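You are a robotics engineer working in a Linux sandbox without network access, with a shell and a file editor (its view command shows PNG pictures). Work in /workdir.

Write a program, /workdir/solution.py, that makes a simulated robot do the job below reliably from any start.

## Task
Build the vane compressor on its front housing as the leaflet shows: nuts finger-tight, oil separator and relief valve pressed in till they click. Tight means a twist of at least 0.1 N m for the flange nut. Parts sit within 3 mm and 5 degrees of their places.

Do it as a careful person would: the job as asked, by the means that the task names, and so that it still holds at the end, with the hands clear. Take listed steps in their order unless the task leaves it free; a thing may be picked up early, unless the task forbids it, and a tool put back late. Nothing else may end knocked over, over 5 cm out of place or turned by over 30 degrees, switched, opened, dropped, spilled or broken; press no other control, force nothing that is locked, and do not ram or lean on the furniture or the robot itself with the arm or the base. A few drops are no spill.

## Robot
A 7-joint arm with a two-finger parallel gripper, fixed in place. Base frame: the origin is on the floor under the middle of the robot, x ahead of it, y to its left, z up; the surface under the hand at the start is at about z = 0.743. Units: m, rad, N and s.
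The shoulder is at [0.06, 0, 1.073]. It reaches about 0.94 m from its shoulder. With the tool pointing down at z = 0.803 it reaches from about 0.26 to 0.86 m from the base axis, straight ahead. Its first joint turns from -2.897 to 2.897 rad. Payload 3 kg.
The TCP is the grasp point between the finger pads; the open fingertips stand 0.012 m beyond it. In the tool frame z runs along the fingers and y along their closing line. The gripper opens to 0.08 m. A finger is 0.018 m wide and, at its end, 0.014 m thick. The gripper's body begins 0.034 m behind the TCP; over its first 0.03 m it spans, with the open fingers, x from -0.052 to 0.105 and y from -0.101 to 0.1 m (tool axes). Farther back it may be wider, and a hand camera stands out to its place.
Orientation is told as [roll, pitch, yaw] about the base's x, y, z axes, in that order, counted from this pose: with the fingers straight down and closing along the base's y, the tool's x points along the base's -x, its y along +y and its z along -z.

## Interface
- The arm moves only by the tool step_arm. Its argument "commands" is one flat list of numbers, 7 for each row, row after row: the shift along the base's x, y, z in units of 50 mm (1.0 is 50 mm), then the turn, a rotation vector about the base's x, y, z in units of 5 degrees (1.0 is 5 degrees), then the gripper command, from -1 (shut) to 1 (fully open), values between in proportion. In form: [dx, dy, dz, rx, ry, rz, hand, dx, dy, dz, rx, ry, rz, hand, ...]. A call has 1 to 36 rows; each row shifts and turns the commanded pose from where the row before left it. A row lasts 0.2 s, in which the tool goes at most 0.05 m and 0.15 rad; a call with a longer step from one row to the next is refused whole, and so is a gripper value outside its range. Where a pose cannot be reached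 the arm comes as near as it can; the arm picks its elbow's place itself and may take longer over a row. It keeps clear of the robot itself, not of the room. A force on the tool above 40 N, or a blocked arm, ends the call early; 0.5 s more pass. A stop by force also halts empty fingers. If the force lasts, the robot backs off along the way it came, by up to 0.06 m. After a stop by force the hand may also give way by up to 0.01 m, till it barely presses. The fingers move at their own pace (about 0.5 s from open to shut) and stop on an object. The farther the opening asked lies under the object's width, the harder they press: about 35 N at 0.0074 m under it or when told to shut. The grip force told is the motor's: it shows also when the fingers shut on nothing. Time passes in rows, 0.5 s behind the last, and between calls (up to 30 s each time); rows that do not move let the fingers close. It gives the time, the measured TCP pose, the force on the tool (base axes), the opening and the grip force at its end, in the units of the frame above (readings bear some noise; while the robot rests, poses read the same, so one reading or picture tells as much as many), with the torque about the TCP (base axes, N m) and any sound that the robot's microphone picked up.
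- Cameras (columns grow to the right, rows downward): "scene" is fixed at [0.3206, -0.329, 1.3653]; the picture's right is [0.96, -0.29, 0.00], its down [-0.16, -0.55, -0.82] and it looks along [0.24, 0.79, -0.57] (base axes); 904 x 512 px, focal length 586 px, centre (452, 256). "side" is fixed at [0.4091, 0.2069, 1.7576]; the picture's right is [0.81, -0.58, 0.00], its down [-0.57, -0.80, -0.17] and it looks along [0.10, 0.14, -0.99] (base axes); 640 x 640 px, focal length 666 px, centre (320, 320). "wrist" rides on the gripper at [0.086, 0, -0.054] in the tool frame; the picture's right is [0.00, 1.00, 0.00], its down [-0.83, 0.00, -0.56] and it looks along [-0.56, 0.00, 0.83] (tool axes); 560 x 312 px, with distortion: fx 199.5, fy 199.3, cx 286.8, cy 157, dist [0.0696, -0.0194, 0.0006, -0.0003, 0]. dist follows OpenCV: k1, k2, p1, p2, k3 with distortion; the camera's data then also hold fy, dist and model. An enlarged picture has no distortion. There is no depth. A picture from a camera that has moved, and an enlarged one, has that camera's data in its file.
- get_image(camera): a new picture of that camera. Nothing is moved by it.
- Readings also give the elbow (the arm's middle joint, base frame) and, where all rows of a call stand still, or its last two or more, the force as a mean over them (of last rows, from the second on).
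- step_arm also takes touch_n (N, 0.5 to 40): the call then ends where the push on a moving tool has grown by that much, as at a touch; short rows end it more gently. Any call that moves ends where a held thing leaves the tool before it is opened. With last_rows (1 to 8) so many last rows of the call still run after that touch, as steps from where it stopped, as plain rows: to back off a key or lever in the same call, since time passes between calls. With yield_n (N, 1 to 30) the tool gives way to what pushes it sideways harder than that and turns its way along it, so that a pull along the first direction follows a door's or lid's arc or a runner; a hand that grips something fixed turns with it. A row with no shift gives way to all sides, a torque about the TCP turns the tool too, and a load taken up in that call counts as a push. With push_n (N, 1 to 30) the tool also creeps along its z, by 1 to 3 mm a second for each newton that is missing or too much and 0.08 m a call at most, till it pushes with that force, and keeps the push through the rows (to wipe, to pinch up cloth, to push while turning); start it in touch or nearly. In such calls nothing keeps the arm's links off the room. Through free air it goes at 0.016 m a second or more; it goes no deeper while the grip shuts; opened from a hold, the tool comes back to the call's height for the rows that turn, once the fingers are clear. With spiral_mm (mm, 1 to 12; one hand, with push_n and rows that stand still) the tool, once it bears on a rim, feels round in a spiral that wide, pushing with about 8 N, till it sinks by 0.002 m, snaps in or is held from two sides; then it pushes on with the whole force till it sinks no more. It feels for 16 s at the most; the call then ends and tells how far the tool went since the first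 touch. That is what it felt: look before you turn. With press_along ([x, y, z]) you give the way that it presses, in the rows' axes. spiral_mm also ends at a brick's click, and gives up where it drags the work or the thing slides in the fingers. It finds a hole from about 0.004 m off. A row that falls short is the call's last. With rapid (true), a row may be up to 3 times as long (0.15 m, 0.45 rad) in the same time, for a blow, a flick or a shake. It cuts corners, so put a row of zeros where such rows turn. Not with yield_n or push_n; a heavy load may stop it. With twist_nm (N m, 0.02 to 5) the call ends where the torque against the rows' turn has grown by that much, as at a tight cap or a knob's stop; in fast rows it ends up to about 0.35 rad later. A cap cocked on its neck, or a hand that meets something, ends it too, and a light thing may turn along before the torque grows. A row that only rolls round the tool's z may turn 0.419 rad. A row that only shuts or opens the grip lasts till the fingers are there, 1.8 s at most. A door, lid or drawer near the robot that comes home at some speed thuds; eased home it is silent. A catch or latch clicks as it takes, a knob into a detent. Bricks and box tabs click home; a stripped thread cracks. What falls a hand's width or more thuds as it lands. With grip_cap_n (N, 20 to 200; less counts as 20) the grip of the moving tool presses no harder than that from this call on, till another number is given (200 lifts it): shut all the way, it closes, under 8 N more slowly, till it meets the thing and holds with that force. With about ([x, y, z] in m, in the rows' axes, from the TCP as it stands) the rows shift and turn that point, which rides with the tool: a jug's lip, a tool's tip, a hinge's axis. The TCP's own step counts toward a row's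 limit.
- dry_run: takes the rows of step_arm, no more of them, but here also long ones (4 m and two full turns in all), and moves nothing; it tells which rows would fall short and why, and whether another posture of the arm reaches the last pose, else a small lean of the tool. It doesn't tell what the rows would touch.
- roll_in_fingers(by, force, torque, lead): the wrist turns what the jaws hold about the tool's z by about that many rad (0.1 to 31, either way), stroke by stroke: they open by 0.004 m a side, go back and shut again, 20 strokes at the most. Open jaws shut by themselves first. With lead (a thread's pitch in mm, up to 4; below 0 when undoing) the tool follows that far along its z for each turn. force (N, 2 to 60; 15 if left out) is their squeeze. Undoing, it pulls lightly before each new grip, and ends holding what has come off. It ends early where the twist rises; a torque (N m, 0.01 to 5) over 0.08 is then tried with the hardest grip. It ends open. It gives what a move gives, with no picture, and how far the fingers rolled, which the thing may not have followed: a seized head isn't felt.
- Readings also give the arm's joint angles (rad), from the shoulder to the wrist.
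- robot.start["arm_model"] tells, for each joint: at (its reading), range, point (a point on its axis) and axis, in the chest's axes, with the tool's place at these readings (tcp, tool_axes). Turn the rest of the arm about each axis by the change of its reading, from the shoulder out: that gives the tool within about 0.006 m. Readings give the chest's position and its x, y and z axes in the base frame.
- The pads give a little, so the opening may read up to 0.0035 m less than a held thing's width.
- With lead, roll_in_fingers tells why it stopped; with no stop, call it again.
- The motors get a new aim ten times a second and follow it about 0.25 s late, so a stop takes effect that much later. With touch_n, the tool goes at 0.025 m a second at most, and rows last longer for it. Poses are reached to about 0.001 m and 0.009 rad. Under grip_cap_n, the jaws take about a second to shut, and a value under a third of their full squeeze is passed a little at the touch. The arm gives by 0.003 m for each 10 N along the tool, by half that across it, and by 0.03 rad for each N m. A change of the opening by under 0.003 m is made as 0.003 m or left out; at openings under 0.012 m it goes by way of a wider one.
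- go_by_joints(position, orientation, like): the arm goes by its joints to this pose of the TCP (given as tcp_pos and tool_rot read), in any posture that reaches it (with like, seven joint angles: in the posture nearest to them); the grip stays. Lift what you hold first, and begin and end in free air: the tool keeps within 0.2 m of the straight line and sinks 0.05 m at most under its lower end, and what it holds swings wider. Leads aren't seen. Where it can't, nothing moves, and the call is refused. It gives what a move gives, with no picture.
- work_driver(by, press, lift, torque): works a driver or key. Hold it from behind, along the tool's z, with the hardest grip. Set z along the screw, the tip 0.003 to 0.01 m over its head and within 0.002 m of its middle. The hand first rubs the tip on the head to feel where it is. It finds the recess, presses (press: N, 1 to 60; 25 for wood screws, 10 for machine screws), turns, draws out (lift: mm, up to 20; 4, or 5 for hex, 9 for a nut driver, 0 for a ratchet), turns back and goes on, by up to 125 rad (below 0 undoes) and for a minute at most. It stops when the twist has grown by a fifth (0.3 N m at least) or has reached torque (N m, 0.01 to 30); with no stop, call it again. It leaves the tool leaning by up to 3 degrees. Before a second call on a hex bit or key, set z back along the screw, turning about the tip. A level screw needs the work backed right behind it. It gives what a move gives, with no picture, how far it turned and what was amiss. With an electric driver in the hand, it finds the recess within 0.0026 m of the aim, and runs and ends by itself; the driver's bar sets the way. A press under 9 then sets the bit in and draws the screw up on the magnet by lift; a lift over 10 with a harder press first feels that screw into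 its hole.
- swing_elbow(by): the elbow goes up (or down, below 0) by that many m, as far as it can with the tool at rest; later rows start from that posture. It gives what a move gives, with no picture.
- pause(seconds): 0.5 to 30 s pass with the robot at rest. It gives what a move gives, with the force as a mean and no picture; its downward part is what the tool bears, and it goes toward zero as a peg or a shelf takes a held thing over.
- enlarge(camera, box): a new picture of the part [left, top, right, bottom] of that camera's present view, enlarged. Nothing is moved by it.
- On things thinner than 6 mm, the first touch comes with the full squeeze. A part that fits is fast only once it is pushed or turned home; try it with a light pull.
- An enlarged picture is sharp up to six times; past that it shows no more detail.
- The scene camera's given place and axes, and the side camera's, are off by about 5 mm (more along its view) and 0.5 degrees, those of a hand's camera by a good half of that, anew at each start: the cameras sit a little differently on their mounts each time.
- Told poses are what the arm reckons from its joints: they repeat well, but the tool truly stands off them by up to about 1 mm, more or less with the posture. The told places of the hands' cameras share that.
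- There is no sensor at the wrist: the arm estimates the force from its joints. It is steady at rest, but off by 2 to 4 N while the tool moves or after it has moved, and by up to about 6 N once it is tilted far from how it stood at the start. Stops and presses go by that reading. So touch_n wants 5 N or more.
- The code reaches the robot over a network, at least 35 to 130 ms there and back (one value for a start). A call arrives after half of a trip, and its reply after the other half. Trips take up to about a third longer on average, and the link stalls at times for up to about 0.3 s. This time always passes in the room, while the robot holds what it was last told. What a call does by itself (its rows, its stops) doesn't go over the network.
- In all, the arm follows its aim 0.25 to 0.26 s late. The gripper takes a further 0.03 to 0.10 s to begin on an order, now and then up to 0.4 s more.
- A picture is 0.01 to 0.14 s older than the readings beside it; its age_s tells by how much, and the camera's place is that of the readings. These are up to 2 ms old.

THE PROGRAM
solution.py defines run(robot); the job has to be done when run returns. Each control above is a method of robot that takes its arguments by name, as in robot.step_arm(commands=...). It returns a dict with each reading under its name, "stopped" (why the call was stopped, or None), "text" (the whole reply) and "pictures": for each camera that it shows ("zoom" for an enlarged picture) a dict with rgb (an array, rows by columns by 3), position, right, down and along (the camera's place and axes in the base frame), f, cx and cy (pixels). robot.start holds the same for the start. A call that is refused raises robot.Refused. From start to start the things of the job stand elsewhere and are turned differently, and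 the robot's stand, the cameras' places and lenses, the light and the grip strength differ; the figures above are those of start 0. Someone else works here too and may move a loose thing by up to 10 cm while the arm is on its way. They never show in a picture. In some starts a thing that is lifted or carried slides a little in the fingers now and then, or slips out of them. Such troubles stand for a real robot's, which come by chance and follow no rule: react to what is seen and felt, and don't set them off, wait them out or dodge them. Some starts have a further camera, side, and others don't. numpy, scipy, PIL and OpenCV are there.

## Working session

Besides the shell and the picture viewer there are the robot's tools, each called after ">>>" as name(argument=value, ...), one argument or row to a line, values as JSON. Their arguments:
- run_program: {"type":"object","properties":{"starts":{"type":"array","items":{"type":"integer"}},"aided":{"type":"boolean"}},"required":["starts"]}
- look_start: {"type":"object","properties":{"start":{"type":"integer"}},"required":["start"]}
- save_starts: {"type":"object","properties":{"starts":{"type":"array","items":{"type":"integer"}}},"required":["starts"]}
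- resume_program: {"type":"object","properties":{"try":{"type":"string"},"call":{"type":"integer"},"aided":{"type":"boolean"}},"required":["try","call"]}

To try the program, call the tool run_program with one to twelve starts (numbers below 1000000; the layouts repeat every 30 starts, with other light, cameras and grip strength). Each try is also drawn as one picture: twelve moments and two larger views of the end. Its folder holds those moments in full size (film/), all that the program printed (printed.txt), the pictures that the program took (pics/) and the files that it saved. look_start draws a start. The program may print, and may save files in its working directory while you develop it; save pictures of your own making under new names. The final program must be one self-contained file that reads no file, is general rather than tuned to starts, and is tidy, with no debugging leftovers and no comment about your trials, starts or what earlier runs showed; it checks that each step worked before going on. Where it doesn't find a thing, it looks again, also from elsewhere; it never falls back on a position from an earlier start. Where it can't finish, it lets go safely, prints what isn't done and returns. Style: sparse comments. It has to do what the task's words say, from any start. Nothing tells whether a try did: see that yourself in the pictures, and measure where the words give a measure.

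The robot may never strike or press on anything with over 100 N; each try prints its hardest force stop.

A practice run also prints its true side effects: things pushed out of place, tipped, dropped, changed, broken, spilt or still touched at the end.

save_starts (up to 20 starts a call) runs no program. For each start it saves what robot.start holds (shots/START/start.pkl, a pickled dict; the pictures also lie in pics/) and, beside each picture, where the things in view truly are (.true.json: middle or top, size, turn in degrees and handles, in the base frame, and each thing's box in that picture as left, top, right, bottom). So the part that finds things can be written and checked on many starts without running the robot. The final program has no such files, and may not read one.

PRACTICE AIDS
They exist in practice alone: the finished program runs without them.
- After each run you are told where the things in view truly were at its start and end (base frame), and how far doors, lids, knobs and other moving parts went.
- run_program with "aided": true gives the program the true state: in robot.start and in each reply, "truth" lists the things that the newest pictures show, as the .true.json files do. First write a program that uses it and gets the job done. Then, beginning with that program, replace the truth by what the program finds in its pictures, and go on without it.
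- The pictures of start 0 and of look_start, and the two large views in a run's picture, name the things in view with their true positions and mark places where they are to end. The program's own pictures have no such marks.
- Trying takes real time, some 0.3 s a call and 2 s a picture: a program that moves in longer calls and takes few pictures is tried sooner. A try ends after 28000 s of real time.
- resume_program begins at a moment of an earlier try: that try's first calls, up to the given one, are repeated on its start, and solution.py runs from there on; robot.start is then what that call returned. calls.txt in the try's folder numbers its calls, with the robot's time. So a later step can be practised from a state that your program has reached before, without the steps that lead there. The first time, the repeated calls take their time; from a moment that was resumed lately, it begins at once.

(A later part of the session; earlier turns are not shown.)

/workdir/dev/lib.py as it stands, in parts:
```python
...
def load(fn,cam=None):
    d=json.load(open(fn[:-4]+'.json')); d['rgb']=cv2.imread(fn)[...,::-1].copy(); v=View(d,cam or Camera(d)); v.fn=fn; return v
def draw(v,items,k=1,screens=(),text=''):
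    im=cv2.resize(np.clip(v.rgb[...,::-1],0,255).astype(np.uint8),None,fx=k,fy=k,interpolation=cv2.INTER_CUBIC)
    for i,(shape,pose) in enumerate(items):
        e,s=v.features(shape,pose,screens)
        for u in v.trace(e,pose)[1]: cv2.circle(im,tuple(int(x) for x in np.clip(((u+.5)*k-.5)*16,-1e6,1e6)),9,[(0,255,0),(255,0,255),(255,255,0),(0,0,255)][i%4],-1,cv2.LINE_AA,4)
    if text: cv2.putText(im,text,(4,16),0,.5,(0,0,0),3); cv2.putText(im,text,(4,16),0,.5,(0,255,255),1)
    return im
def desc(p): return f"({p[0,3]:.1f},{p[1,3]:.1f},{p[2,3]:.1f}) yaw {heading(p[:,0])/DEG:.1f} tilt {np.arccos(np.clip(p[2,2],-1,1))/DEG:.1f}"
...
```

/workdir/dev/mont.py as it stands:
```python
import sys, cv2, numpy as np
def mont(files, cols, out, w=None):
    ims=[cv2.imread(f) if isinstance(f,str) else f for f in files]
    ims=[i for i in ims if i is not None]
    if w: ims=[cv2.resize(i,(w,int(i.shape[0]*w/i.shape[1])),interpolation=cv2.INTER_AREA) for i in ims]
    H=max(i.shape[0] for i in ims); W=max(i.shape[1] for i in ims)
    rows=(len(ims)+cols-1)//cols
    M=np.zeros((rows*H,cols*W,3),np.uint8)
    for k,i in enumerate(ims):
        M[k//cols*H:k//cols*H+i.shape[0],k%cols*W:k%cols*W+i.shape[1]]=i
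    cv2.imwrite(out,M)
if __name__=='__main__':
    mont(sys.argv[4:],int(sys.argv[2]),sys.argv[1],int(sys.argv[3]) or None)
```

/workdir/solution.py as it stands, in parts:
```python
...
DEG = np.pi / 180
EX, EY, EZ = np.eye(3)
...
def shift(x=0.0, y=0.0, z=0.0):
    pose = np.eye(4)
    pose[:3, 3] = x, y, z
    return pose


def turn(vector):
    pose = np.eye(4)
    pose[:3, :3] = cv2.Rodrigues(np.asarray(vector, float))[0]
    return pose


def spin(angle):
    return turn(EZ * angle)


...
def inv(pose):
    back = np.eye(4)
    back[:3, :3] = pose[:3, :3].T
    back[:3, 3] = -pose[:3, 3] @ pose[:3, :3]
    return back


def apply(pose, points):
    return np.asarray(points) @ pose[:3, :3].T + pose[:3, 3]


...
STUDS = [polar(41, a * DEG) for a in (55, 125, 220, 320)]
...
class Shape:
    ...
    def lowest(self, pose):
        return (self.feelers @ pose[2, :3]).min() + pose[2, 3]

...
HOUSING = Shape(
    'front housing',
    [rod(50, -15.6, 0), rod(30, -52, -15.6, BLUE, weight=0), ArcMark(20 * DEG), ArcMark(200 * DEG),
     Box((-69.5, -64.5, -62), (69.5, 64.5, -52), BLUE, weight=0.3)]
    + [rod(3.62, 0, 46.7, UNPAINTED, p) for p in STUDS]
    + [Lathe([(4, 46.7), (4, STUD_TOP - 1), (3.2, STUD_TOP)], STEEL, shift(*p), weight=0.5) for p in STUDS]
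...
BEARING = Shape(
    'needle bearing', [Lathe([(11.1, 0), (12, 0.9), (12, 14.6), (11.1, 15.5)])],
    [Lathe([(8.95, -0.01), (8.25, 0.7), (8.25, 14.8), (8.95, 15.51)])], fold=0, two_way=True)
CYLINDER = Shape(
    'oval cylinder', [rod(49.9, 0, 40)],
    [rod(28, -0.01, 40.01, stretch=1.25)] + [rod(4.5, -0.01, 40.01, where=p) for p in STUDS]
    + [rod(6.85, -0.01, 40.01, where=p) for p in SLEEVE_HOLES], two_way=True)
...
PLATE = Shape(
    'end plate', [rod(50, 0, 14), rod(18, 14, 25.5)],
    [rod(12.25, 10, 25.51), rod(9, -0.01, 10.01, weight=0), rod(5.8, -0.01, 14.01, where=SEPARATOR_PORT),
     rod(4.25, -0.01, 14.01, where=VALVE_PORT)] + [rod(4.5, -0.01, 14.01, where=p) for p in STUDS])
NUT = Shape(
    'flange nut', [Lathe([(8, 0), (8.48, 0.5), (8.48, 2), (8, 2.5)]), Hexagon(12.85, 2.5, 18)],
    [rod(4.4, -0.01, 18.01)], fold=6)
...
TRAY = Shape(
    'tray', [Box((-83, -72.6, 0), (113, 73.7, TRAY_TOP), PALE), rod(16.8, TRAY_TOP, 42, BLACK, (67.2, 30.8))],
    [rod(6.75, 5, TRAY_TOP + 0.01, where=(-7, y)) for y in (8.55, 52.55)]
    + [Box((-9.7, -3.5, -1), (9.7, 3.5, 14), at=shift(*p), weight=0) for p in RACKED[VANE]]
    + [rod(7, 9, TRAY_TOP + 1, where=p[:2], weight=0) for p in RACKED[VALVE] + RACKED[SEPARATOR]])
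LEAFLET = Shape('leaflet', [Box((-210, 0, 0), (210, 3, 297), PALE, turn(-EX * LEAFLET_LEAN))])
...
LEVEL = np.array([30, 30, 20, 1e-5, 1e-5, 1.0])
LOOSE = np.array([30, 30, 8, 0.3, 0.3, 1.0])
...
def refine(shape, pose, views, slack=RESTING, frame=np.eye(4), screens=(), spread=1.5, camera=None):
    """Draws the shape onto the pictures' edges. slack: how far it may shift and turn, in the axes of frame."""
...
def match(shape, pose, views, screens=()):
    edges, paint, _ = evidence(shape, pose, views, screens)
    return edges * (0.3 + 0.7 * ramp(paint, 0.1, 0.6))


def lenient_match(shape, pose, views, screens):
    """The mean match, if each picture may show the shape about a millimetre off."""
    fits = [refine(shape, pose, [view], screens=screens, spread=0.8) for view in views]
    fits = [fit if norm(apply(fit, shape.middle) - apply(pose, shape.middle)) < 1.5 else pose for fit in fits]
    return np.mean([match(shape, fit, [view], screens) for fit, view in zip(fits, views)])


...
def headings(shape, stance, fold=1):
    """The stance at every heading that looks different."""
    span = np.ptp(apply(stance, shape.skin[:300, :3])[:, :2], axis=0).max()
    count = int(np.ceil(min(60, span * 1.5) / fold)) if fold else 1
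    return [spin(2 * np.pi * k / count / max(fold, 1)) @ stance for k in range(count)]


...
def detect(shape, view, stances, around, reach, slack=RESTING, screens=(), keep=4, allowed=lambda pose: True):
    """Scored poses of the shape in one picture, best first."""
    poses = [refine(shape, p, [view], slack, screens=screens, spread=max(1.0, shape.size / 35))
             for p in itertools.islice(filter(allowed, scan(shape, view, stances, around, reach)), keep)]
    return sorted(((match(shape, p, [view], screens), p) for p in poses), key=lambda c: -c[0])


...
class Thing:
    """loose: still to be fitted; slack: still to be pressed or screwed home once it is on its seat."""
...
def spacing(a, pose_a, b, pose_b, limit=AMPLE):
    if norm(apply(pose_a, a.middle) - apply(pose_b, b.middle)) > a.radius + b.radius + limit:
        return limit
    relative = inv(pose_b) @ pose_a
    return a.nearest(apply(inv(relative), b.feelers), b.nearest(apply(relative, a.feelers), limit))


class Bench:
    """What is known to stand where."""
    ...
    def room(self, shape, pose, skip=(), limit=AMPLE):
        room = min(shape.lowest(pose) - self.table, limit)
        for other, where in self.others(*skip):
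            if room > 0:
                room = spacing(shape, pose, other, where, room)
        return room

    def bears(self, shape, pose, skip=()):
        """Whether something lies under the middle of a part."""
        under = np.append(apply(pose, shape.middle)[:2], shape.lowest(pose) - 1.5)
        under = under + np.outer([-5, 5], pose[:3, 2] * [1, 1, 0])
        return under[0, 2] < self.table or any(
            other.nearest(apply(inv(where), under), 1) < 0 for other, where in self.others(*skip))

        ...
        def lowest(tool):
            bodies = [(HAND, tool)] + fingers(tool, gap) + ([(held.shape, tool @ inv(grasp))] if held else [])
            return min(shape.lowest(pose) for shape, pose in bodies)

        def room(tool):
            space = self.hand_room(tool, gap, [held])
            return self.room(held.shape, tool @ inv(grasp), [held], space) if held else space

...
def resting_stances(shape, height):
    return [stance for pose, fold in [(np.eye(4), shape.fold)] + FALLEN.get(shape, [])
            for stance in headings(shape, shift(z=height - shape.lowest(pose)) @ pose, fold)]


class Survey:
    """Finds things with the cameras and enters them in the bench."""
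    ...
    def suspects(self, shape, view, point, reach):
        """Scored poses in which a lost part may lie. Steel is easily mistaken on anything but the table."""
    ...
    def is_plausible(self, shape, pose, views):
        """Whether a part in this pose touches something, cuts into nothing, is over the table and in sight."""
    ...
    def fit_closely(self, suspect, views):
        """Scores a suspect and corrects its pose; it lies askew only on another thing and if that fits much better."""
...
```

```bash
cd /workdir; ls src dev | head -120 | tr '\n' ' '; cat runs/069_start1736/pics/543_zoom.json; grep -n "^class View" -A32 solution.py; grep -n "^class Camera" -A14 solution.py; sed -n 1118,1140p solution.py
```

```text
dev: b.sh brief.py build.sh debug.py drop.py ed.py final_040.py final_055.py final_058.py final_063.py final_067.py g1.py g2.py g3.py g4.py g5.py geo.py lib.py log.sh mont.py piclist.py plant.py plot.py plumbtest.py resume.py setdown.py show.sh snaptest.py src_040 src_055 src_058 src_063 src_067 survey_data.py t1.py t10.py t11.py t12.py t13.py t14.py t15.py t16.py t17.py t18.py t19.py t2.py t20.py t21.py t22.py t23.py t24.py t25.py t26.py t27.py t28.py t29.py t3.py t30.py t31.py t32.py t33.py t34.py t35.py t36.py t37.py t38.py t4.py t40.py t41.py t42.py t43.py t44.py t45.py t46.py t5.py t50.py t51.py t52.py t53.py t54.py t55.py t56.py t57.py t6.py t7.py t8.py t9.py x0.py x1.py x2.py  src: a_core.py b_parts.py c_vision.py d_arm.py e_bench.py f_survey.py g_plan.py h_job.py {"position": [0.6562, 0.155, 1.0233], "right": [-0.0927, 0.9957, -0.0027], "down": [0.8244, 0.0783, 0.5606], "along": [0.5584, 0.0497, -0.8281], "f": 489.6, "cx": 281.6, "cy": 272.4, "age_s": 0.052}381:class View:
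382-    """One undistorted picture; screens are (shape, pose) pairs that stand in its way."""
383-
384-    def __init__(self, picture, camera, screens=()):
385-        self.camera = camera
386-        self.rgb = (picture['rgb'] * camera.gain).astype(np.float32)
387-        self.told = shift(*np.array(picture['position']) * 1000)
388-        axes = np.column_stack([picture[k] for k in ('right', 'down', 'along')])
389-        self.told[:3, :3] = Rotation.from_matrix(axes).as_matrix()
390-        self.f, self.centre = picture['f'], np.array([picture['cx'], picture['cy']]) - 0.5
391-        self.extent = np.array(self.rgb.shape[1::-1])
392-        self.screens = list(screens)
393-
394-    @property
395-    def pose(self):
396-        return self.told @ self.camera.mount
397-
398-    @property
399-    def eye(self):
400-        return self.pose[:3, 3]
401-
402-    def project(self, points):
403-        q = apply(inv(self.pose), points)
404-        return q[..., :2] / np.maximum(q[..., 2:], 1) * self.f + self.centre
405-
406-    def shows(self, pixels, margin=2):
407-        return ((pixels > margin) & (pixels < self.extent - 1 - margin)).all(-1)
408-
409-    def at_height(self, pixel, z):
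410-        ray = self.pose[:3, :3] @ np.append((pixel - self.centre) / self.f, 1)
411-        return self.eye + ray * (z - self.eye[2]) / min(ray[2], -1e-3)
412-
413-    def pixel_size(self, point):
371:class Camera:
372-    """What sets a camera apart: mount corrects its told pose, gain its colours."""
373-
374-    def __init__(self, picture):
375-        self.mount = np.eye(4)
376-        pixels = np.asarray(picture['rgb'], float).reshape(-1, 3)
377-        wood = pixels[(pixels[:, 0] > 1.4 * pixels[:, 2]) & (pixels[:, 1] > 40)]
378-        self.gain = BEECH / np.median(wood, axis=0) if len(wood) > 2000 else np.ones(3)
379-
380-
381-class View:
382-    """One undistorted picture; screens are (shape, pose) pairs that stand in its way."""
383-
384-    def __init__(self, picture, camera, screens=()):
385-        self.camera = camera
CLUTTER_HEIGHT = 105
ON_SIDE, ON_HEAD = turn(EY * 90 * DEG), turn(EY * np.pi)
# Ways in which a part can lie, each with the number of headings that look alike.
FALLEN = {
    BEARING: [(ON_SIDE, 2)],
    SLEEVE: [(ON_SIDE, 2)],
    VANE: [(turn(EX * 90 * DEG), 2), (ON_SIDE, 2)],
    NUT: [(turn(EY * 93.5 * DEG) @ spin(k * 20 * DEG), 1) for k in range(3)] + [(ON_HEAD, 6)],
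    VALVE: [(ON_SIDE, 1), (ON_HEAD, 6)],
    SEPARATOR: [(ON_SIDE, 1), (ON_HEAD, 0)],
    ROTOR: [(ON_SIDE @ spin(k * 24 * DEG), 1) for k in range(3)]}


def resting_stances(shape, height):
    return [stance for pose, fold in [(np.eye(4), shape.fold)] + FALLEN.get(shape, [])
            for stance in headings(shape, shift(z=height - shape.lowest(pose)) @ pose, fold)]


class Survey:
    """Finds things with the cameras and enters them in the bench."""

    def __init__(self, arm, bench):
        self.arm, self.bench = arm, bench
```

```bash
cd /workdir; sed -n '209,217p;243,316p' src/f_survey.py | grep -v DBG; grep -n "^def detect(" -A42 solution.py; grep -n "^def detect_askew" -A32 solution.py; cat dev/lib.py | head -30; cat dev/t57.py | head -40; grep -n "^NUT = " -A3 solution.py
```

```text
    def is_free(self, shape, pose, skip=()):
        middle = apply(pose, shape.middle)
        across, behind, _ = apply(inv(self.leaflet.pose), middle)
        # A part may seem to cut a little into what it leans on; less is allowed where it is easily mistaken.
        doubtful = (shape.paint == STEEL or shape is VANE) and shape.lowest(pose) > self.bench.table + 5
        return ((abs(across) > LEAFLET.high[0] or behind < 0)
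                and self.bench.room(shape, shift(z=3) @ pose, [*skip, self.leaflet]) > (-0.7 if doubtful else -2.5)
                and all(norm(t.centre - middle) > 10 for t in self.bench.things if t not in skip))

    def supports(self):
        """Tops on which a fallen part can lie, as (height, middle, radius)."""
        housing = self.housing.pose[:3, 3]
        fitted = [t.shape for t in self.bench.things if not t.loose]
        deck = housing[2] + 40 * (CYLINDER in fitted) + 14 * (PLATE in fitted)
        return [(self.bench.table, housing, 2000), (self.bench.table + TRAY_TOP, self.tray.centre, 125),
                (self.bench.table + 10, housing, 95), (deck, housing, 52)]

    def displaceable(self, shape):
        """Loose things that a falling part of this shape may have knocked away."""
        return [t for t in self.bench.things if t.loose and t.shape.size < 60 < shape.size]

    def suspects(self, shape, view, point, reach):
        """Scored poses in which a lost part may lie. Steel is easily mistaken on anything but the table."""
        def can_lie(pose):
            return self.bench.bears(shape, pose) and self.is_plausible(shape, pose, [view])

        screens, found = self.bench.others(*self.displaceable(shape)), []
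        for height, middle, radius in self.supports():
            if norm((middle - point)[:2]) < radius + reach:
                area = (point, reach) if reach < radius else (middle, radius)
                stances = resting_stances(shape, height)
                fits = detect(shape, view, stances, *area, screens=screens, keep=12, allowed=can_lie)
                trust = 0.7 if shape.paint == STEEL and height > self.bench.table else 1
                found += [(trust * score, pose) for score, pose in fits]
        for place in RACKED.get(shape, []):
            pose = refine(shape, self.tray.pose @ shift(*place), [view], RESTING / 100, screens=screens)
            found.append((match(shape, pose, [view], screens), pose))
        return [(score, pose) for score, pose in found if self.is_plausible(shape, pose, [view])]

    def is_plausible(self, shape, pose, views):
        """Whether a part in this pose touches something, cuts into nothing, is over the table and in sight."""
        skip = self.displaceable(shape)
        ring = np.array([polar(shape.radius + 10, k * 30 * DEG) for k in range(12)])
        ring += [*apply(pose, shape.middle)[:2], self.bench.table]
        return (self.is_free(shape, shift(z=2) @ pose, skip) and self.bench.room(shape, pose) < 4
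                and bare_share(ring, views, self.bench.others()).mean() > 0.25
                and evidence(shape, pose, views, self.bench.others(*skip))[2] > 0.5)

    def fit_closely(self, suspect, views):
        """Scores a suspect and corrects its pose; it lies askew only on another thing and if that fits much better."""
        shape, skip = suspect.shape, [suspect] + self.displaceable(suspect.shape)
        screens = self.bench.others(*skip)
        fits = [(0, match(shape, suspect.pose, views, screens), suspect.pose)]
        stances = resting_stances(shape, shape.lowest(suspect.pose))
        nearby = detect(shape, views[-1], stances, suspect.centre, 10, screens=screens)
        starts = [suspect.pose] + [pose for _, pose in nearby[:2]]
        for start, spread, askew in itertools.product(starts, (1, 3), (False, True)):
            rolls = shape is not VANE and abs(start[2, 2]) < 0.2
            slack = LOOSE if askew else RESTING + [0, 0, 0.07, rolls, 0, 0]
            pose = refine(shape, start, views, slack, spin(heading(start[:3, 2])), screens, spread)
            propped = not askew or min(spacing(shape, pose, *other) for other in screens) < 2
            if propped and self.is_free(shape, shift(z=-1) @ pose, skip):
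                score = lenient_match(shape, pose, views, screens)
                if askew:
                    fits.append((0.75 * score, score, shift(z=max(-self.bench.room(shape, pose, skip), 0)) @ pose))
                else:
                    fits.append((score, score, shift(z=shape.lowest(start) - shape.lowest(pose)) @ pose))
        _, score, suspect.pose = best_of(fits)
        return score

    def confirm(self, shape, pose):
        """Looks closely at a suspected part from two sides; its pose, or None."""
        suspect, views, score = Thing(shape, pose), [], 0
        self.bench.things.append(suspect)
        for view in itertools.islice(self.watch(suspect.centre, shape.radius + 12, [suspect], 130 + shape.size), 2):
            views.append(view)
            score = self.fit_closely(suspect, views)
            if score < 0.35:
                break
        self.bench.things.remove(suspect)
        return suspect.pose if score > 0.43 else None

654:def detect(shape, view, stances, around, reach, slack=RESTING, screens=(), keep=4, allowed=lambda pose: True):
655-    """Scored poses of the shape in one picture, best first."""
656-    poses = [refine(shape, p, [view], slack, screens=screens, spread=max(1.0, shape.size / 35))
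657-             for p in itertools.islice(filter(allowed, scan(shape, view, stances, around, reach)), keep)]
658-    return sorted(((match(shape, p, [view], screens), p) for p in poses), key=lambda c: -c[0])
659-
660-
661-def detect_askew(shape, views, spots, screens):
662-    """Scored poses, at any slant near one of the spots, in which the shape covers stray paint of its colour."""
663-    maps = [view.stray_paint(shape.paint, screens) for view in views]
664-    skin = shape.skin[shape.skin[:, 6] == shape.paint][:120]
665-    middle, random = skin[:, :3].mean(0), np.random.default_rng(0)
666-
667-    def cover(points, normals=None):
668-        total = 0
669-        for view, stray in zip(views, maps):
670-            pixels = view.project(points)
671-            u, v = np.moveaxis(np.clip(np.round(pixels).astype(int), 0, view.extent - 1), -1, 0)
672-            facing = 1 if normals is None else abs((normals * unit(view.eye - points)).sum(-1))
673-            total = total + (stray[v, u] - 0.6) * facing * view.shows(pixels)
674-        return total
675-
676-    # The paint alone does not tell one end from the other.
677-    flips = [np.eye(4)] if shape.two_way else [np.eye(4), turn(EX * np.pi)]
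678-    votes, found = cover(spots), []
679-    while votes.max() > 0 and len(found) < 30 * len(flips):
680-        spot = spots[votes.argmax()]
681-        votes[norm(spots - spot, axis=1) < 0.7 * shape.size] = 0
682-        turns, places = Rotation.random(60, random_state=0).as_matrix(), np.tile(spot, (60, 1))
683-        scores = np.full(60, -np.inf)
684-        for step in np.geomspace(6, 0.5, 150):
685-            new_turns = Rotation.from_rotvec(random.normal(0, step / 20, (60, 3))).as_matrix() @ turns
686-            new_places = places + random.normal(0, step / 2, (60, 3))
687-            axes = new_turns.transpose(0, 2, 1)
688-            new = cover((skin[:, :3] - middle) @ axes + new_places[:, None], skin[:, 3:6] @ axes).sum(1)
689-            better = new > scores
690-            turns[better], places[better], scores[better] = new_turns[better], new_places[better], new[better]
691-        for k, flip in itertools.product(np.argsort(-scores)[:5], flips):
692-            pose = shift(*places[k]) @ turn(Rotation.from_matrix(turns[k]).as_rotvec()) @ flip @ shift(*-middle)
693-            pose = refine(shape, pose, views, LOOSE, screens=screens, spread=2.5)
694-            found.append((match(shape, pose, views, screens), pose))
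695-    return found
696-
661:def detect_askew(shape, views, spots, screens):
662-    """Scored poses, at any slant near one of the spots, in which the shape covers stray paint of its colour."""
663-    maps = [view.stray_paint(shape.paint, screens) for view in views]
664-    skin = shape.skin[shape.skin[:, 6] == shape.paint][:120]
665-    middle, random = skin[:, :3].mean(0), np.random.default_rng(0)
666-
667-    def cover(points, normals=None):
668-        total = 0
669-        for view, stray in zip(views, maps):
670-            pixels = view.project(points)
671-            u, v = np.moveaxis(np.clip(np.round(pixels).astype(int), 0, view.extent - 1), -1, 0)
672-            facing = 1 if normals is None else abs((normals * unit(view.eye - points)).sum(-1))
673-            total = total + (stray[v, u] - 0.6) * facing * view.shows(pixels)
674-        return total
675-
676-    # The paint alone does not tell one end from the other.
677-    flips = [np.eye(4)] if shape.two_way else [np.eye(4), turn(EX * np.pi)]
678-    votes, found = cover(spots), []
679-    while votes.max() > 0 and len(found) < 30 * len(flips):
680-        spot = spots[votes.argmax()]
681-        votes[norm(spots - spot, axis=1) < 0.7 * shape.size] = 0
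682-        turns, places = Rotation.random(60, random_state=0).as_matrix(), np.tile(spot, (60, 1))
683-        scores = np.full(60, -np.inf)
684-        for step in np.geomspace(6, 0.5, 150):
685-            new_turns = Rotation.from_rotvec(random.normal(0, step / 20, (60, 3))).as_matrix() @ turns
686-            new_places = places + random.normal(0, step / 2, (60, 3))
687-            axes = new_turns.transpose(0, 2, 1)
688-            new = cover((skin[:, :3] - middle) @ axes + new_places[:, None], skin[:, 3:6] @ axes).sum(1)
689-            better = new > scores
690-            turns[better], places[better], scores[better] = new_turns[better], new_places[better], new[better]
691-        for k, flip in itertools.product(np.argsort(-scores)[:5], flips):
692-            pose = shift(*places[k]) @ turn(Rotation.from_matrix(turns[k]).as_rotvec()) @ flip @ shift(*-middle)
693-            pose = refine(shape, pose, views, LOOSE, screens=screens, spread=2.5)
import os
os.environ['OMP_NUM_THREADS']=os.environ['OPENBLAS_NUM_THREADS']='1'
import glob, json, sys, time, pickle
sys.path.insert(0,'/workdir/dev')
for _f in sorted(glob.glob('/workdir/src/*.py')): exec(compile(open(_f).read(),_f,'exec'))
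from mont import mont
np.set_printoptions(suppress=True,linewidth=200,precision=2)
def load(fn,cam=None):
    d=json.load(open(fn[:-4]+'.json')); d['rgb']=cv2.imread(fn)[...,::-1].copy(); v=View(d,cam or Camera(d)); v.fn=fn; return v
def draw(v,items,k=1,screens=(),text=''):
    im=cv2.resize(np.clip(v.rgb[...,::-1],0,255).astype(np.uint8),None,fx=k,fy=k,interpolation=cv2.INTER_CUBIC)
    for i,(shape,pose) in enumerate(items):
        e,s=v.features(shape,pose,screens)
        for u in v.trace(e,pose)[1]: cv2.circle(im,tuple(int(x) for x in np.clip(((u+.5)*k-.5)*16,-1e6,1e6)),9,[(0,255,0),(255,0,255),(255,255,0),(0,0,255)][i%4],-1,cv2.LINE_AA,4)
    if text: cv2.putText(im,text,(4,16),0,.5,(0,0,0),3); cv2.putText(im,text,(4,16),0,.5,(0,255,255),1)
    return im
def desc(p): return f"({p[0,3]:.1f},{p[1,3]:.1f},{p[2,3]:.1f}) yaw {heading(p[:,0])/DEG:.1f} tilt {np.arccos(np.clip(p[2,2],-1,1))/DEG:.1f}"
M0=shift(1.1,-1.41,3.76)@turn(-np.array([.12,.08,.49])*.01)
def truth(n):
    out={}
    for f in glob.glob(f'/workdir/shots/{n}/pics/*.true.json'):
        for t in json.load(open(f))['things']: out[(t['name'],tuple(t['centre']))]=t
    return list(out.values())
CAM=np.array([[0,-0.8266,-0.5628,84.77],[1,0,0,-.3],[0,-0.5628,0.8266,-55.2],[0,0,0,1]])
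def wload(fn,mount,gap=80):
    v=load(fn,mount); v.tool=v.told@inv(CAM); v.screens=fingers(v.tool,gap); return v
def survey_views(n):
    d=sorted(glob.glob(f'/workdir/runs/01[34]_start{n}'))[-1]; mount=load(sorted(glob.glob(d+'/pics/*zoom.png'))[12]).camera
    vs=[wload(f,mount) for f in sorted(glob.glob(d+'/pics/*zoom.png'))]
    k=8 if '013' in d else 7
from t10 import *
import lib
_s=lib.strain
lib.strain=lambda t: max(_s(t)-0.5,0)
B,seat=ck('024_start3',11)
b=B.bench; part=b.loose(BEARING)[0]; part.pose=shift(303,882,750)
for way in (np.array([-12.,-22,0]),np.array([-6.,-24,0])):
    plan=B.planner.drag_at(part,way,part.centre+unit(way)*4.2,0.35)
    print(plan and (desc(plan[0]@DOWN),posture(plan[0]),round(_s(plan[0]),2),plan[1],plan[0][2,1]))
325:NUT = Shape(
326-    'flange nut', [Lathe([(8, 0), (8.48, 0.5), (8.48, 2), (8, 2.5)]), Hexagon(12.85, 2.5, 18)],
327-    [rod(4.4, -0.01, 18.01)], fold=6)
328-VALVE = Shape(
```

```bash
cd /workdir/dev; PYTHONPATH=.:$PYTHONPATH python3 mont.py /tmp/m2.png 4 480 $(for n in 539 543 545 546 549 550 553 556 559 562 566 687; do echo ../runs/069_start1736/pics/${n}_zoom.png; done)
```

```text
(no output)
```

View /tmp/m2.png

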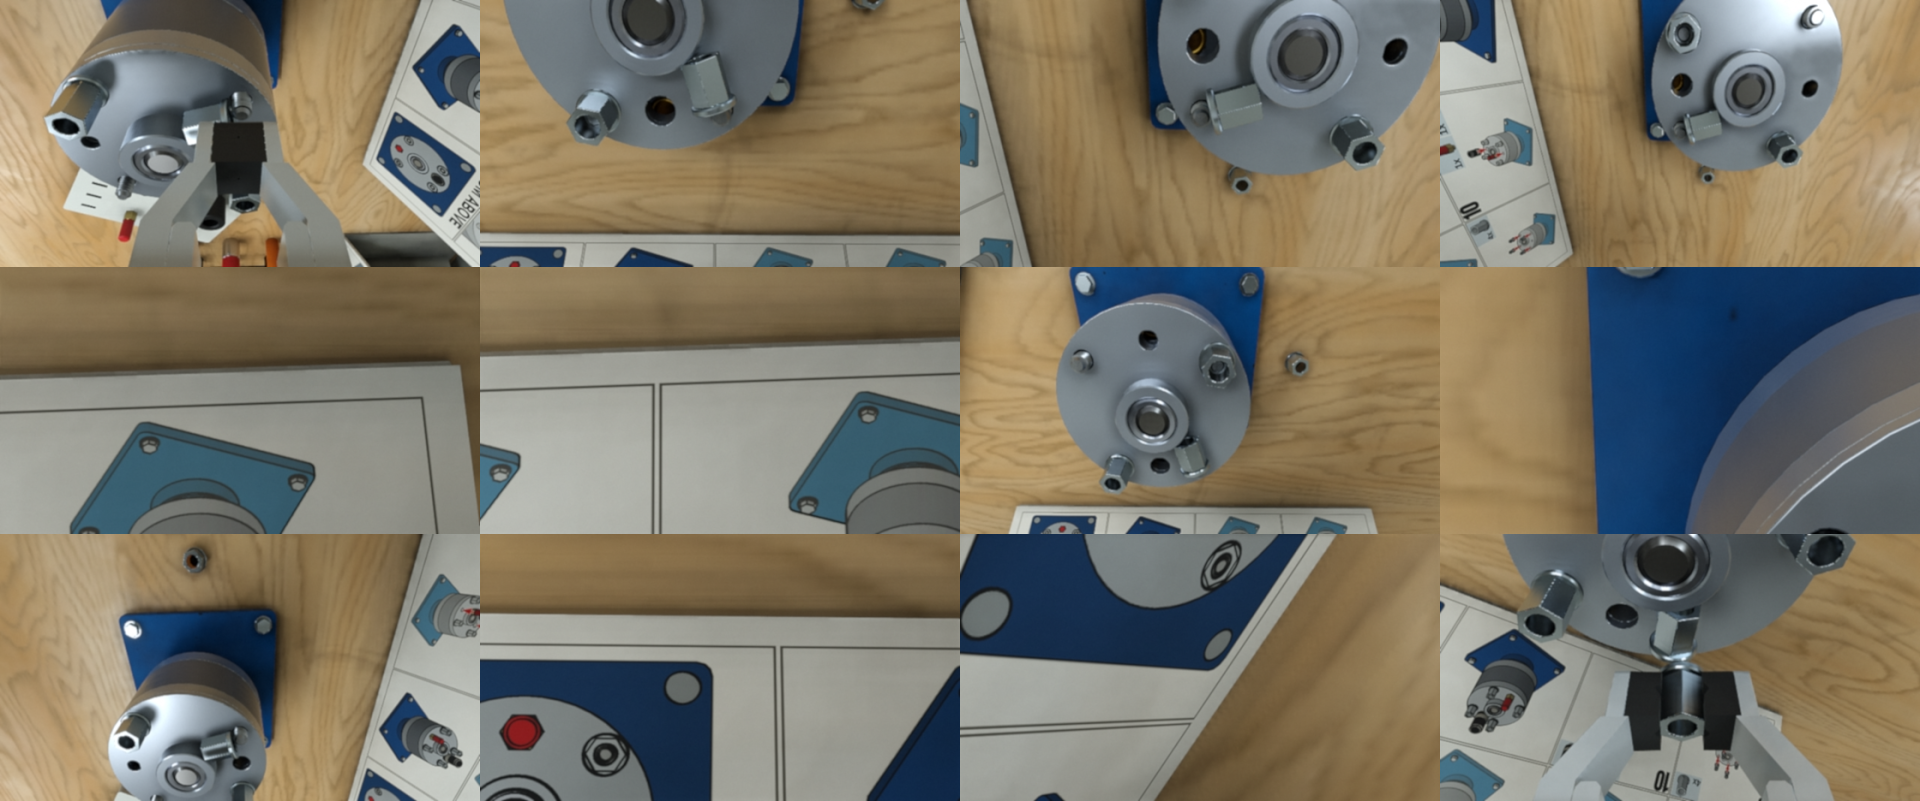

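```bash
cd /workdir/dev; grep -n "^def scan" -A36 ../solution.py; sed -n 49,63p ../src/f_survey.py; cat > t60.py <<'E'
from lib import *
d='/workdir/runs/069_start1736/pics/'
cam=load(d+'586_zoom.png').camera
vs=[load(d+f'{n}_zoom.png',cam) for n in (543,545,546,553,559)]
P=shift(676.3,132.3,863-12.75)@spin(-85*DEG)
for v in vs:
    p=P
    for s in (4,2,1): p=refine(PLATE,p,[v],LOOSE if s==1 else LEVEL,spread=s)
    v.told=P@inv(p)@v.told; print(match(PLATE,P,[v]))
H=P@shift(z=-40)
screens=[(HOUSING,H),(CYLINDER,H),(PLATE,P),(BEARING,P@shift(z=10))]+[(NUT,H@shift(*STUDS[k][:2],54)) for k in (0,2)]
point=apply(H,[*STUDS[1][:2],63]); deck=H[2,3]+54
ims=[]
for views in (vs[:2],vs[2:]):
    t=time.time(); found=[]
    stances=[s for a in (50,70,90,110,130) for k in (0,30) for h in (0,4,8) for pose in [turn(EY*a*DEG)@spin(k*DEG)] for s in headings(NUT,shift(z=deck+h-NUT.lowest(pose))@pose,1)]
    for v in views:
        for sc,p in detect(NUT,v,stances,point,30,screens=screens,keep=12):
            q=refine(NUT,p,views,LOOSE,screens=screens,spread=2.5); found.append((match(NUT,q,views,screens),q,sc))
    found.sort(key=lambda f:-f[0]); print(len(stances),time.time()-t)
    for s,q,sc in found[:6]: print(round(s,2),round(sc,2),desc(inv(H)@q),round(lenient_match(NUT,q,views,screens),2),round(min(spacing(NUT,q,*o) for o in screens),1),round(NUT.lowest(q)-deck,1))
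    ims+=[draw(v,[(NUT,found[0][1])]) for v in views[:2]]
cv2.imwrite('/tmp/m2.png',np.vstack([np.hstack(ims[:2]),np.hstack(ims[2:])]))
E
PYTHONPATH=.:$PYTHONPATH timeout 300 python3 t60.py
```

```text
586:def scan(shape, view, stances, around, reach):
587-    """Slides the shape, in each stance (a pose over the origin), across the picture; best poses first."""
588-    height = np.mean([apply(s, shape.middle)[2] for s in stances])
589-    middle = view.at_height(view.extent / 2, height)
590-    wanted = np.clip(shape.size / 45, 0.55, 6.0)
591-    level = max(0, round(2 * np.log2(wanted / view.pixel_size(middle))))
592-    scale = 2 ** (-level / 2)
593-    half = int(np.clip(min(0.05, 9 / shape.size) * view.f * scale, 3, 16))
594-    pad = 2 * half + 1
595-    layers = np.pad(view.layers(level), ((0, 0), (pad, pad), (pad, pad)))
596-    _, rows, columns = layers.shape
597-    slides = lattice(*[np.arange(-half, half + 1)] * 2)
598-    offsets = slides @ [1, columns]
599-    stances = [s for k in range(4) for s in stances[k::4]]
600-    found = []
601-    for pixel in lattice(*[np.arange(half, n * scale + half, pad) / scale for n in view.extent]):
602-        spot = view.at_height(pixel, height)
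603-        size = view.pixel_size(spot) / scale
604-        if norm(spot[:2] - around[:2]) > reach + 2 * half * size:
605-            continue
606-        u, v = (pixel * scale).astype(int) + pad
607-        r = int(half + 0.5 * shape.size / size)
608-        if layers[BINS + shape.paint, max(v - r, 0):v + r, max(u - r, 0):u + r].sum() < 0.03 * (shape.size / size) ** 2:
609-            continue
610-        best, top = [], 0
611-        for count, stance in enumerate(stances):
612-            if count > 3 + len(stances) / 4 and top < 0.3:
613-                break
614-            centre = apply(stance, shape.middle)
615-            pose = shift(*view.at_height(pixel, centre[2]) - centre) @ stance
616-            edges, skin = view.features(shape, pose)
617-            edges, skin = edges[::len(edges) // 130 + 1], skin[:30]
618-            _, pixels, normals = view.trace(edges, pose)
619-            layer = np.r_[np.round(heading(normals.T) / np.pi * BINS) % BINS, BINS + skin[:, 6]]
620-            pixels = np.vstack([pixels, view.project(apply(pose, skin[:, :3]))])
621-            cells = np.clip(np.round((pixels + 0.5) * scale - 0.5) + pad, half, [columns - half - 1, rows - half - 1])
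622-            index = (layer * rows * columns + cells @ [1, columns]).astype(int)
    def watch(self, point, radius, skip=(), distance=150):
        """Pictures of a point from ever other sides, beginning where the arm is if that shows it well."""
        sides = []
        for swerve in (None, 0, 1.6, -1.6, 3.1):
            if swerve is not None:
                side = heading(self.housing.pose[:3, 1]) + swerve
                if any(abs(wrap(side - s)) < 0.8 for s in sides) or not self.stand_over(point, distance, swerve, skip):
                    continue
            camera = self.arm.pose @ WRIST_CAMERA
            ray = point - camera[:3, 3]
            aimed = 0.6 < norm(ray) / distance < 1.4 and unit(ray)[2] < -0.6 and unit(ray) @ camera[:3, 2] > 0.88
            if swerve is not None or aimed and self.bench.in_sight(point, self.arm.pose, skip):
                sides.append(heading(-self.arm.pose[:3, 0]))
                yield self.arm.look(point, radius)

0.5149712505263345
0.547311098497811
0.5546529407381433
0.546373056247939
0.5925632745963585
972 17.84598135948181
0.48 0.42 (-21.5,30.7,62.2) yaw 171.4 tilt 93.4 0.48 -1.1 -0.4
0.48 0.31 (-21.5,30.7,62.2) yaw 170.2 tilt 93.6 0.47 -1.1 -0.4
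0.27 0.33 (-9.4,12.6,62.8) yaw -148.3 tilt 93.8 0.27 -2.9 0.2
0.21 0.19 (-6.8,15.5,68.0) yaw -164.4 tilt 81.6 0.2 -0.7 5.7
0.21 0.28 (-4.3,50.7,66.7) yaw 17.1 tilt 94.9 0.22 4.1 4.1
0.2 0.23 (-25.8,18.6,61.6) yaw -41.5 tilt 83.0 0.22 -0.8 -0.8
972 26.004723072052002
0.43 0.36 (-21.6,30.8,62.6) yaw -176.5 tilt 92.2 0.45 -1.1 0.1
0.33 0.37 (-21.0,19.7,61.8) yaw 20.2 tilt 55.7 0.36 0.5 1.1
0.28 0.37 (3.1,45.4,77.6) yaw 28.9 tilt 130.4 0.24 5.2 6.4
0.27 0.41 (-16.3,23.5,69.5) yaw -66.4 tilt 130.1 0.21 -1.8 -1.8
0.27 0.3 (-8.2,14.9,65.2) yaw -150.4 tilt 87.4 0.26 -1.0 2.7
0.26 0.34 (-12.2,14.2,63.2) yaw 173.2 tilt 67.7 0.31 -0.3 1.6
```

View /tmp/m2.png

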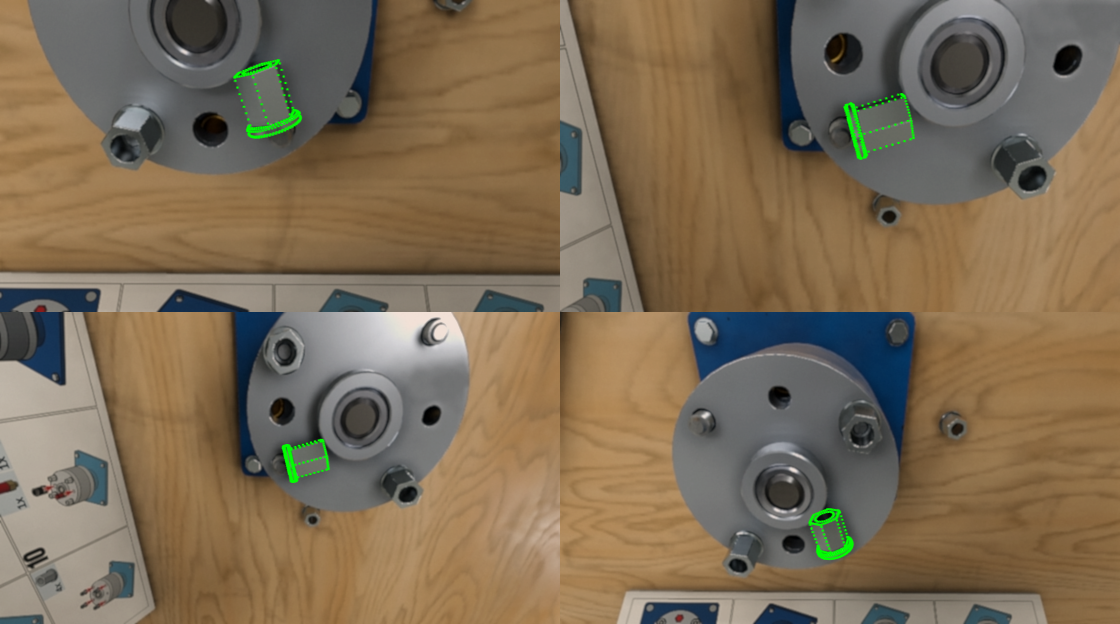

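```bash
cd /workdir/dev; grep -n "    def bears" -A14 ../solution.py; grep -n "    def room" -A12 ../solution.py; grep -n "^def bare_share" -A16 ../solution.py; sed -n 623,640p ../solution.py; cat > t61.py <<'E'
exec(open('t60.py').read().split('ims=[]')[0])
b=Bench(); S=Survey(None,b); b.table=H[2,3]-62
for s,p in screens: b.things.append(Thing(s,p,False))
S.housing=b.things[0]; S.tray=Thing(TRAY,H@shift(210,-35,-62)@spin(59*DEG),False); S.leaflet=Thing(LEAFLET,H@shift(0,110,-62),False); b.things+=[S.tray,S.leaflet]
true=None
for v in vs:
    t=time.time()
    fits=detect(NUT,v,resting_stances(NUT,deck),H[:3,3],52,screens=screens,keep=12)
    for s,q in fits[:2]: print('  raw',round(s,2),desc(inv(H)@q),'bears',b.bears(NUT,q),'room',round(b.room(NUT,shift(z=5)@q),1),round(b.room(NUT,shift(z=2)@q),1),'plaus',S.is_plausible(NUT,q,[v]))
    sus=sorted(S.suspects(NUT,v,H[:3,3],52),key=lambda c:-c[0])
    print(v.fn[-12:],[(round(s,2),desc(inv(H)@q)) for s,q in sus[:3]],round(time.time()-t))
    true=true if true is not None else fits[0][1]
for views in (vs[:1],vs[:2],vs[1:2]):
    th=Thing(NUT,true); b.things.append(th); print(S.fit_closely(th,views),desc(inv(H)@th.pose)); b.things.remove(th)
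E
PYTHONPATH=.:$PYTHONPATH timeout 300 python3 t61.py; sed -n 1,30p t10.py
```

```text
1042:    def bears(self, shape, pose, skip=()):
1043-        """Whether something lies under the middle of a part."""
1044-        under = np.append(apply(pose, shape.middle)[:2], shape.lowest(pose) - 1.5)
1045-        under = under + np.outer([-5, 5], pose[:3, 2] * [1, 1, 0])
1046-        return under[0, 2] < self.table or any(
1047-            other.nearest(apply(inv(where), under), 1) < 0 for other, where in self.others(*skip))
1048-
1049-    def clutter_room(self, tool, gap):
1050-        bodies = [(HAND, tool)] + fingers(tool, gap)
1051-        return min(shape.nearest(apply(inv(pose), self.clutter), 30) for shape, pose in bodies)
1052-
1053-    def hand_room(self, tool, gap, skip=()):
1054-        """Least free space round the hand; its body has to keep more than its fingers."""
1055-        room = self.room(HAND, tool, skip, 1.5 * AMPLE) / 1.5
1056-        for shape, pose in fingers(tool, gap):
1035:    def room(self, shape, pose, skip=(), limit=AMPLE):
1036-        room = min(shape.lowest(pose) - self.table, limit)
1037-        for other, where in self.others(*skip):
1038-            if room > 0:
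1039-                room = spacing(shape, pose, other, where, room)
1040-        return room
1041-
1042-    def bears(self, shape, pose, skip=()):
1043-        """Whether something lies under the middle of a part."""
1044-        under = np.append(apply(pose, shape.middle)[:2], shape.lowest(pose) - 1.5)
1045-        under = under + np.outer([-5, 5], pose[:3, 2] * [1, 1, 0])
1046-        return under[0, 2] < self.table or any(
1047-            other.nearest(apply(inv(where), under), 1) < 0 for other, where in self.others(*skip))
--
1069:        def room(tool):
1070-            space = self.hand_room(tool, gap, [held])
1071-            return self.room(held.shape, tool @ inv(grasp), [held], space) if held else space
1072-
1073-        far = norm(goal[:2, 3] - start[:2, 3]) > 60
1074-        hang = max(p[2, 3] - lowest(p) for p in [start] + glide(start, goal, 200, 0.3))
1075-        base = max(start[2, 3], goal[2, 3], self.table + hang + (150 if held else 135) if far else 0)
1076-        need = min(AMPLE, room(goal), max(room(start), 3)) - 1.5
1077-        most = max(1, strain(start), strain(goal)) + 0.1
1078-        step = 30 if held else 45
1079-        for rise, pull in [(0, 0), (25, 0), (50, 0), (25, 70), (90, 0), (70, 140), (150, 70)]:
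1080-            corners = [placed(p, [*p[:2, 3], base + rise]) for p in (start, goal)]
1081-            if pull:
572:def bare_share(points, views, screens=()):
573-    """For each point, the share of pictures that show the bare table there; a half where none shows it."""
574-    bare, seen = np.zeros((2, len(points)))
575-    for view in views:
576-        pixels = view.project(points)
577-        shown = view.shows(pixels)
578-        for shape, pose in view.screens + list(screens):
579-            shown[shown] = ~shape.hides(apply(inv(pose), points[shown]), apply(inv(pose), view.eye))
580-        u, v = np.round(pixels[shown]).astype(int).T
581-        bare[shown] += view.wood[v, u]
582-        seen += shown
583-    return (bare + 0.1) / (seen + 0.2)
584-
585-
586-def scan(shape, view, stances, around, reach):
587-    """Slides the shape, in each stance (a pose over the origin), across the picture; best poses first."""
588-    height = np.mean([apply(s, shape.middle)[2] for s in stances])
            weights = np.r_[edges[:, 7] / (edges[:, 7].sum() + 1), np.full(len(skin), 0.3 / (len(skin) + 1))]
            scores = weights.astype(np.float32) @ layers.take(index[:, None] + offsets)
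            k = scores.argmax()
            top = max(top, scores[k])
            spot = view.at_height(pixel + slides[k] / scale, centre[2])
            if norm(spot[:2] - around[:2]) < reach:
                best.append((scores[k], spot, shift(*spot - centre) @ stance))
        found += sorted(best, key=lambda c: -c[0])[:6]
    chosen = []
    for score, spot, pose in sorted(found, key=lambda c: -c[0]):
        rivals = [p for s, p in chosen if norm(spot - s) < 0.3 * shape.size]
        if score > 0.22 and len(rivals) < 4 and all(norm(between(pose, p)) > 0.6 for p in rivals):
            chosen.append((spot, pose))
            yield pose


def headings(shape, stance, fold=1):
    """The stance at every heading that looks different."""
0.5149712505263345
0.547311098497811
0.5546529407381433
0.546373056247939
0.5925632745963585
  raw 0.54 (23.6,33.9,54.0) yaw 107.7 tilt 0.0 bears True room -2.4 -3.0 plaus False
  raw 0.43 (-21.1,30.7,62.6) yaw 106.7 tilt 93.5 bears True room -1.0 -1.0 plaus False
543_zoom.png [(np.float64(0.2), '(-24.5,21.2,62.6) yaw 18.6 tilt 93.5'), (np.float64(0.18), '(-26.4,27.3,62.6) yaw -66.5 tilt 93.5'), (np.float64(0.18), '(-20.3,19.7,72.0) yaw -42.0 tilt 180.0')] 7
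  raw 0.53 (-31.7,-26.1,54.0) yaw 112.7 tilt 0.0 bears True room -2.4 -3.3 plaus False
  raw 0.33 (0.4,-9.4,62.6) yaw -81.6 tilt 93.5 bears False room -1.0 -1.0 plaus False
545_zoom.png [(np.float64(0.2), '(2.9,51.5,62.6) yaw 88.6 tilt 93.5'), (np.float64(0.18), '(7.2,52.5,62.6) yaw 8.8 tilt 93.5'), (np.float64(0.17), '(-0.7,52.4,62.6) yaw 3.4 tilt 93.5')] 6
  raw 0.54 (-22.5,30.5,62.6) yaw 22.1 tilt 93.5 bears True room -1.2 -1.2 plaus False
  raw 0.5 (23.7,33.8,54.0) yaw 105.7 tilt 0.0 bears True room -2.4 -3.0 plaus False
546_zoom.png [(np.float64(0.34), '(14.2,53.2,-43.4) yaw 58.4 tilt 93.5'), (np.float64(0.24), '(-4.3,53.6,62.6) yaw -3.3 tilt 93.5'), (np.float64(0.23), '(-1.4,51.4,62.6) yaw 94.6 tilt 93.5')] 8
  raw 0.53 (23.4,33.8,54.0) yaw 109.9 tilt 0.0 bears True room -2.4 -3.2 plaus False
  raw 0.47 (-1.0,7.8,62.6) yaw 2.7 tilt 93.5 bears False room -1.1 -1.0 plaus False
553_zoom.png [(np.float64(0.23), '(-10.3,25.1,62.6) yaw -69.4 tilt 93.5'), (np.float64(0.21), '(-20.4,17.5,72.0) yaw -45.0 tilt 180.0'), (np.float64(0.2), '(-28.7,22.5,62.6) yaw 90.1 tilt 93.5')] 10
  raw 0.57 (-31.4,-26.0,54.0) yaw 106.8 tilt 0.0 bears True room -2.4 -3.0 plaus False
  raw 0.52 (-4.8,-0.5,72.0) yaw -46.6 tilt 180.0 bears False room -0.9 -0.9 plaus False
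559_zoom.png [(np.float64(0.25), '(-56.7,-17.0,62.6) yaw -129.4 tilt 93.5'), (np.float64(0.24), '(-56.8,-16.9,62.6) yaw 144.3 tilt 93.5'), (np.float64(0.24), '(-33.1,47.7,62.6) yaw 96.3 tilt 93.5')] 7
  confirm flange nut [0.54] (23.6,33.9,54.0) yaw 107.7 tilt 0.0
from lib import *
SH={s.name:s for s in list(globals().values()) if isinstance(s,Shape)}
class FA:
    aim=tool_pose([400,0,1100],0); held=None
    def fails_at(s,t): return False
    def reaches(s,t): return True
def mk(n):
    th,cl,T=pickle.load(open(f'/tmp/bench{n}.pkl','rb'))
    B=Builder.__new__(Builder); b=B.bench=Bench(); b.table=T; b.clutter=cl
    for nm,p,l in th: b.add(SH[nm],p,l)
    B.arm=FA(); B.survey=Survey(B.arm,b); B.survey.housing=b.things[0]; B.survey.tray=b.things[2]; B.survey.leaflet=b.things[1]; B.planner=Planner(B.arm,b)
    return B
def ck(run,done):
    c=pickle.load(open(glob.glob(f'/workdir/runs/{run}*/ck{done:02d}.pkl')[0],'rb'))
    B=Builder.__new__(Builder); b=B.bench=Bench(); b.table=c['table']; b.clutter=np.array(c['clutter'],float).reshape(-1,3)
    for nm,p,l,sb in c['things']: b.things.append(Thing(SH[nm],np.array(p),l))
    B.last_seen={}; B.detours=0; B.arm=FA(); B.arm.aim=np.array(c['aim']); B.survey=Survey(B.arm,b); B.survey.housing=b.things[0]; B.survey.tray=b.things[2]; B.survey.leaflet=b.things[1]; B.planner=Planner(B.arm,b)
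    fitted={t.shape:t for t in b.things if not t.loose}
    def seat(k):
        shape,host,local,mouth,depths,guide=STEPS[k]
        return Seat(shape,fitted[host],local,mouth,depths,fitted[guide])
    return B,seat
def pl(B,part,seat):
    t=time.time()
    try: plan=B.choose_plan(seat); part=plan.part
    except Setback: return part,f'{part.shape.name.split()[-1][:3]} FAIL {time.time()-t:.0f}s'
    c,tool,gap=B.planner.release_pose(part,plan.grasp.pose,plan.grasp.width,plan.seat)
    return part,f"{part.shape.name.split()[-1][:3]}{'' if plan.seat is seat else '*'+type(plan.seat).__name__} c{plan.cost:.1f} p{tilt(plan.grasp.pose@DOWN)/DEG:.0f} l{tilt(plan.tool@DOWN)/DEG:.0f}/{tilt(tool@DOWN)/DEG:.0f} d{plan.seat.depth(tool@inv(plan.grasp.pose)):.0f} {time.time()-t:.0f}s"
if __name__=='__main__':
  for n in map(int,sys.argv[1:]):Traceback (most recent call last):
  File "/workdir/dev/t61.py", line 14, in <module>
    th=Thing(NUT,true); b.things.append(th); print(S.fit_closely(th,views),desc(inv(H)@th.pose)); b.things.remove(th)
                                                   ~~~~~~~~~~~~~^^^^^^^^^^
  File "/workdir/src/f_survey.py", line 302, in fit_closely
    note('  confirm', shape.name, np.array([score]), desc(inv(self.housing.pose) @ suspect.pose)); show(views[-1], [(shape, suspect.pose)], screens, f'confirm {score:.2f}')  #DBG
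                                                                                                   ^^^^
NameError: name 'show' is not defined
```

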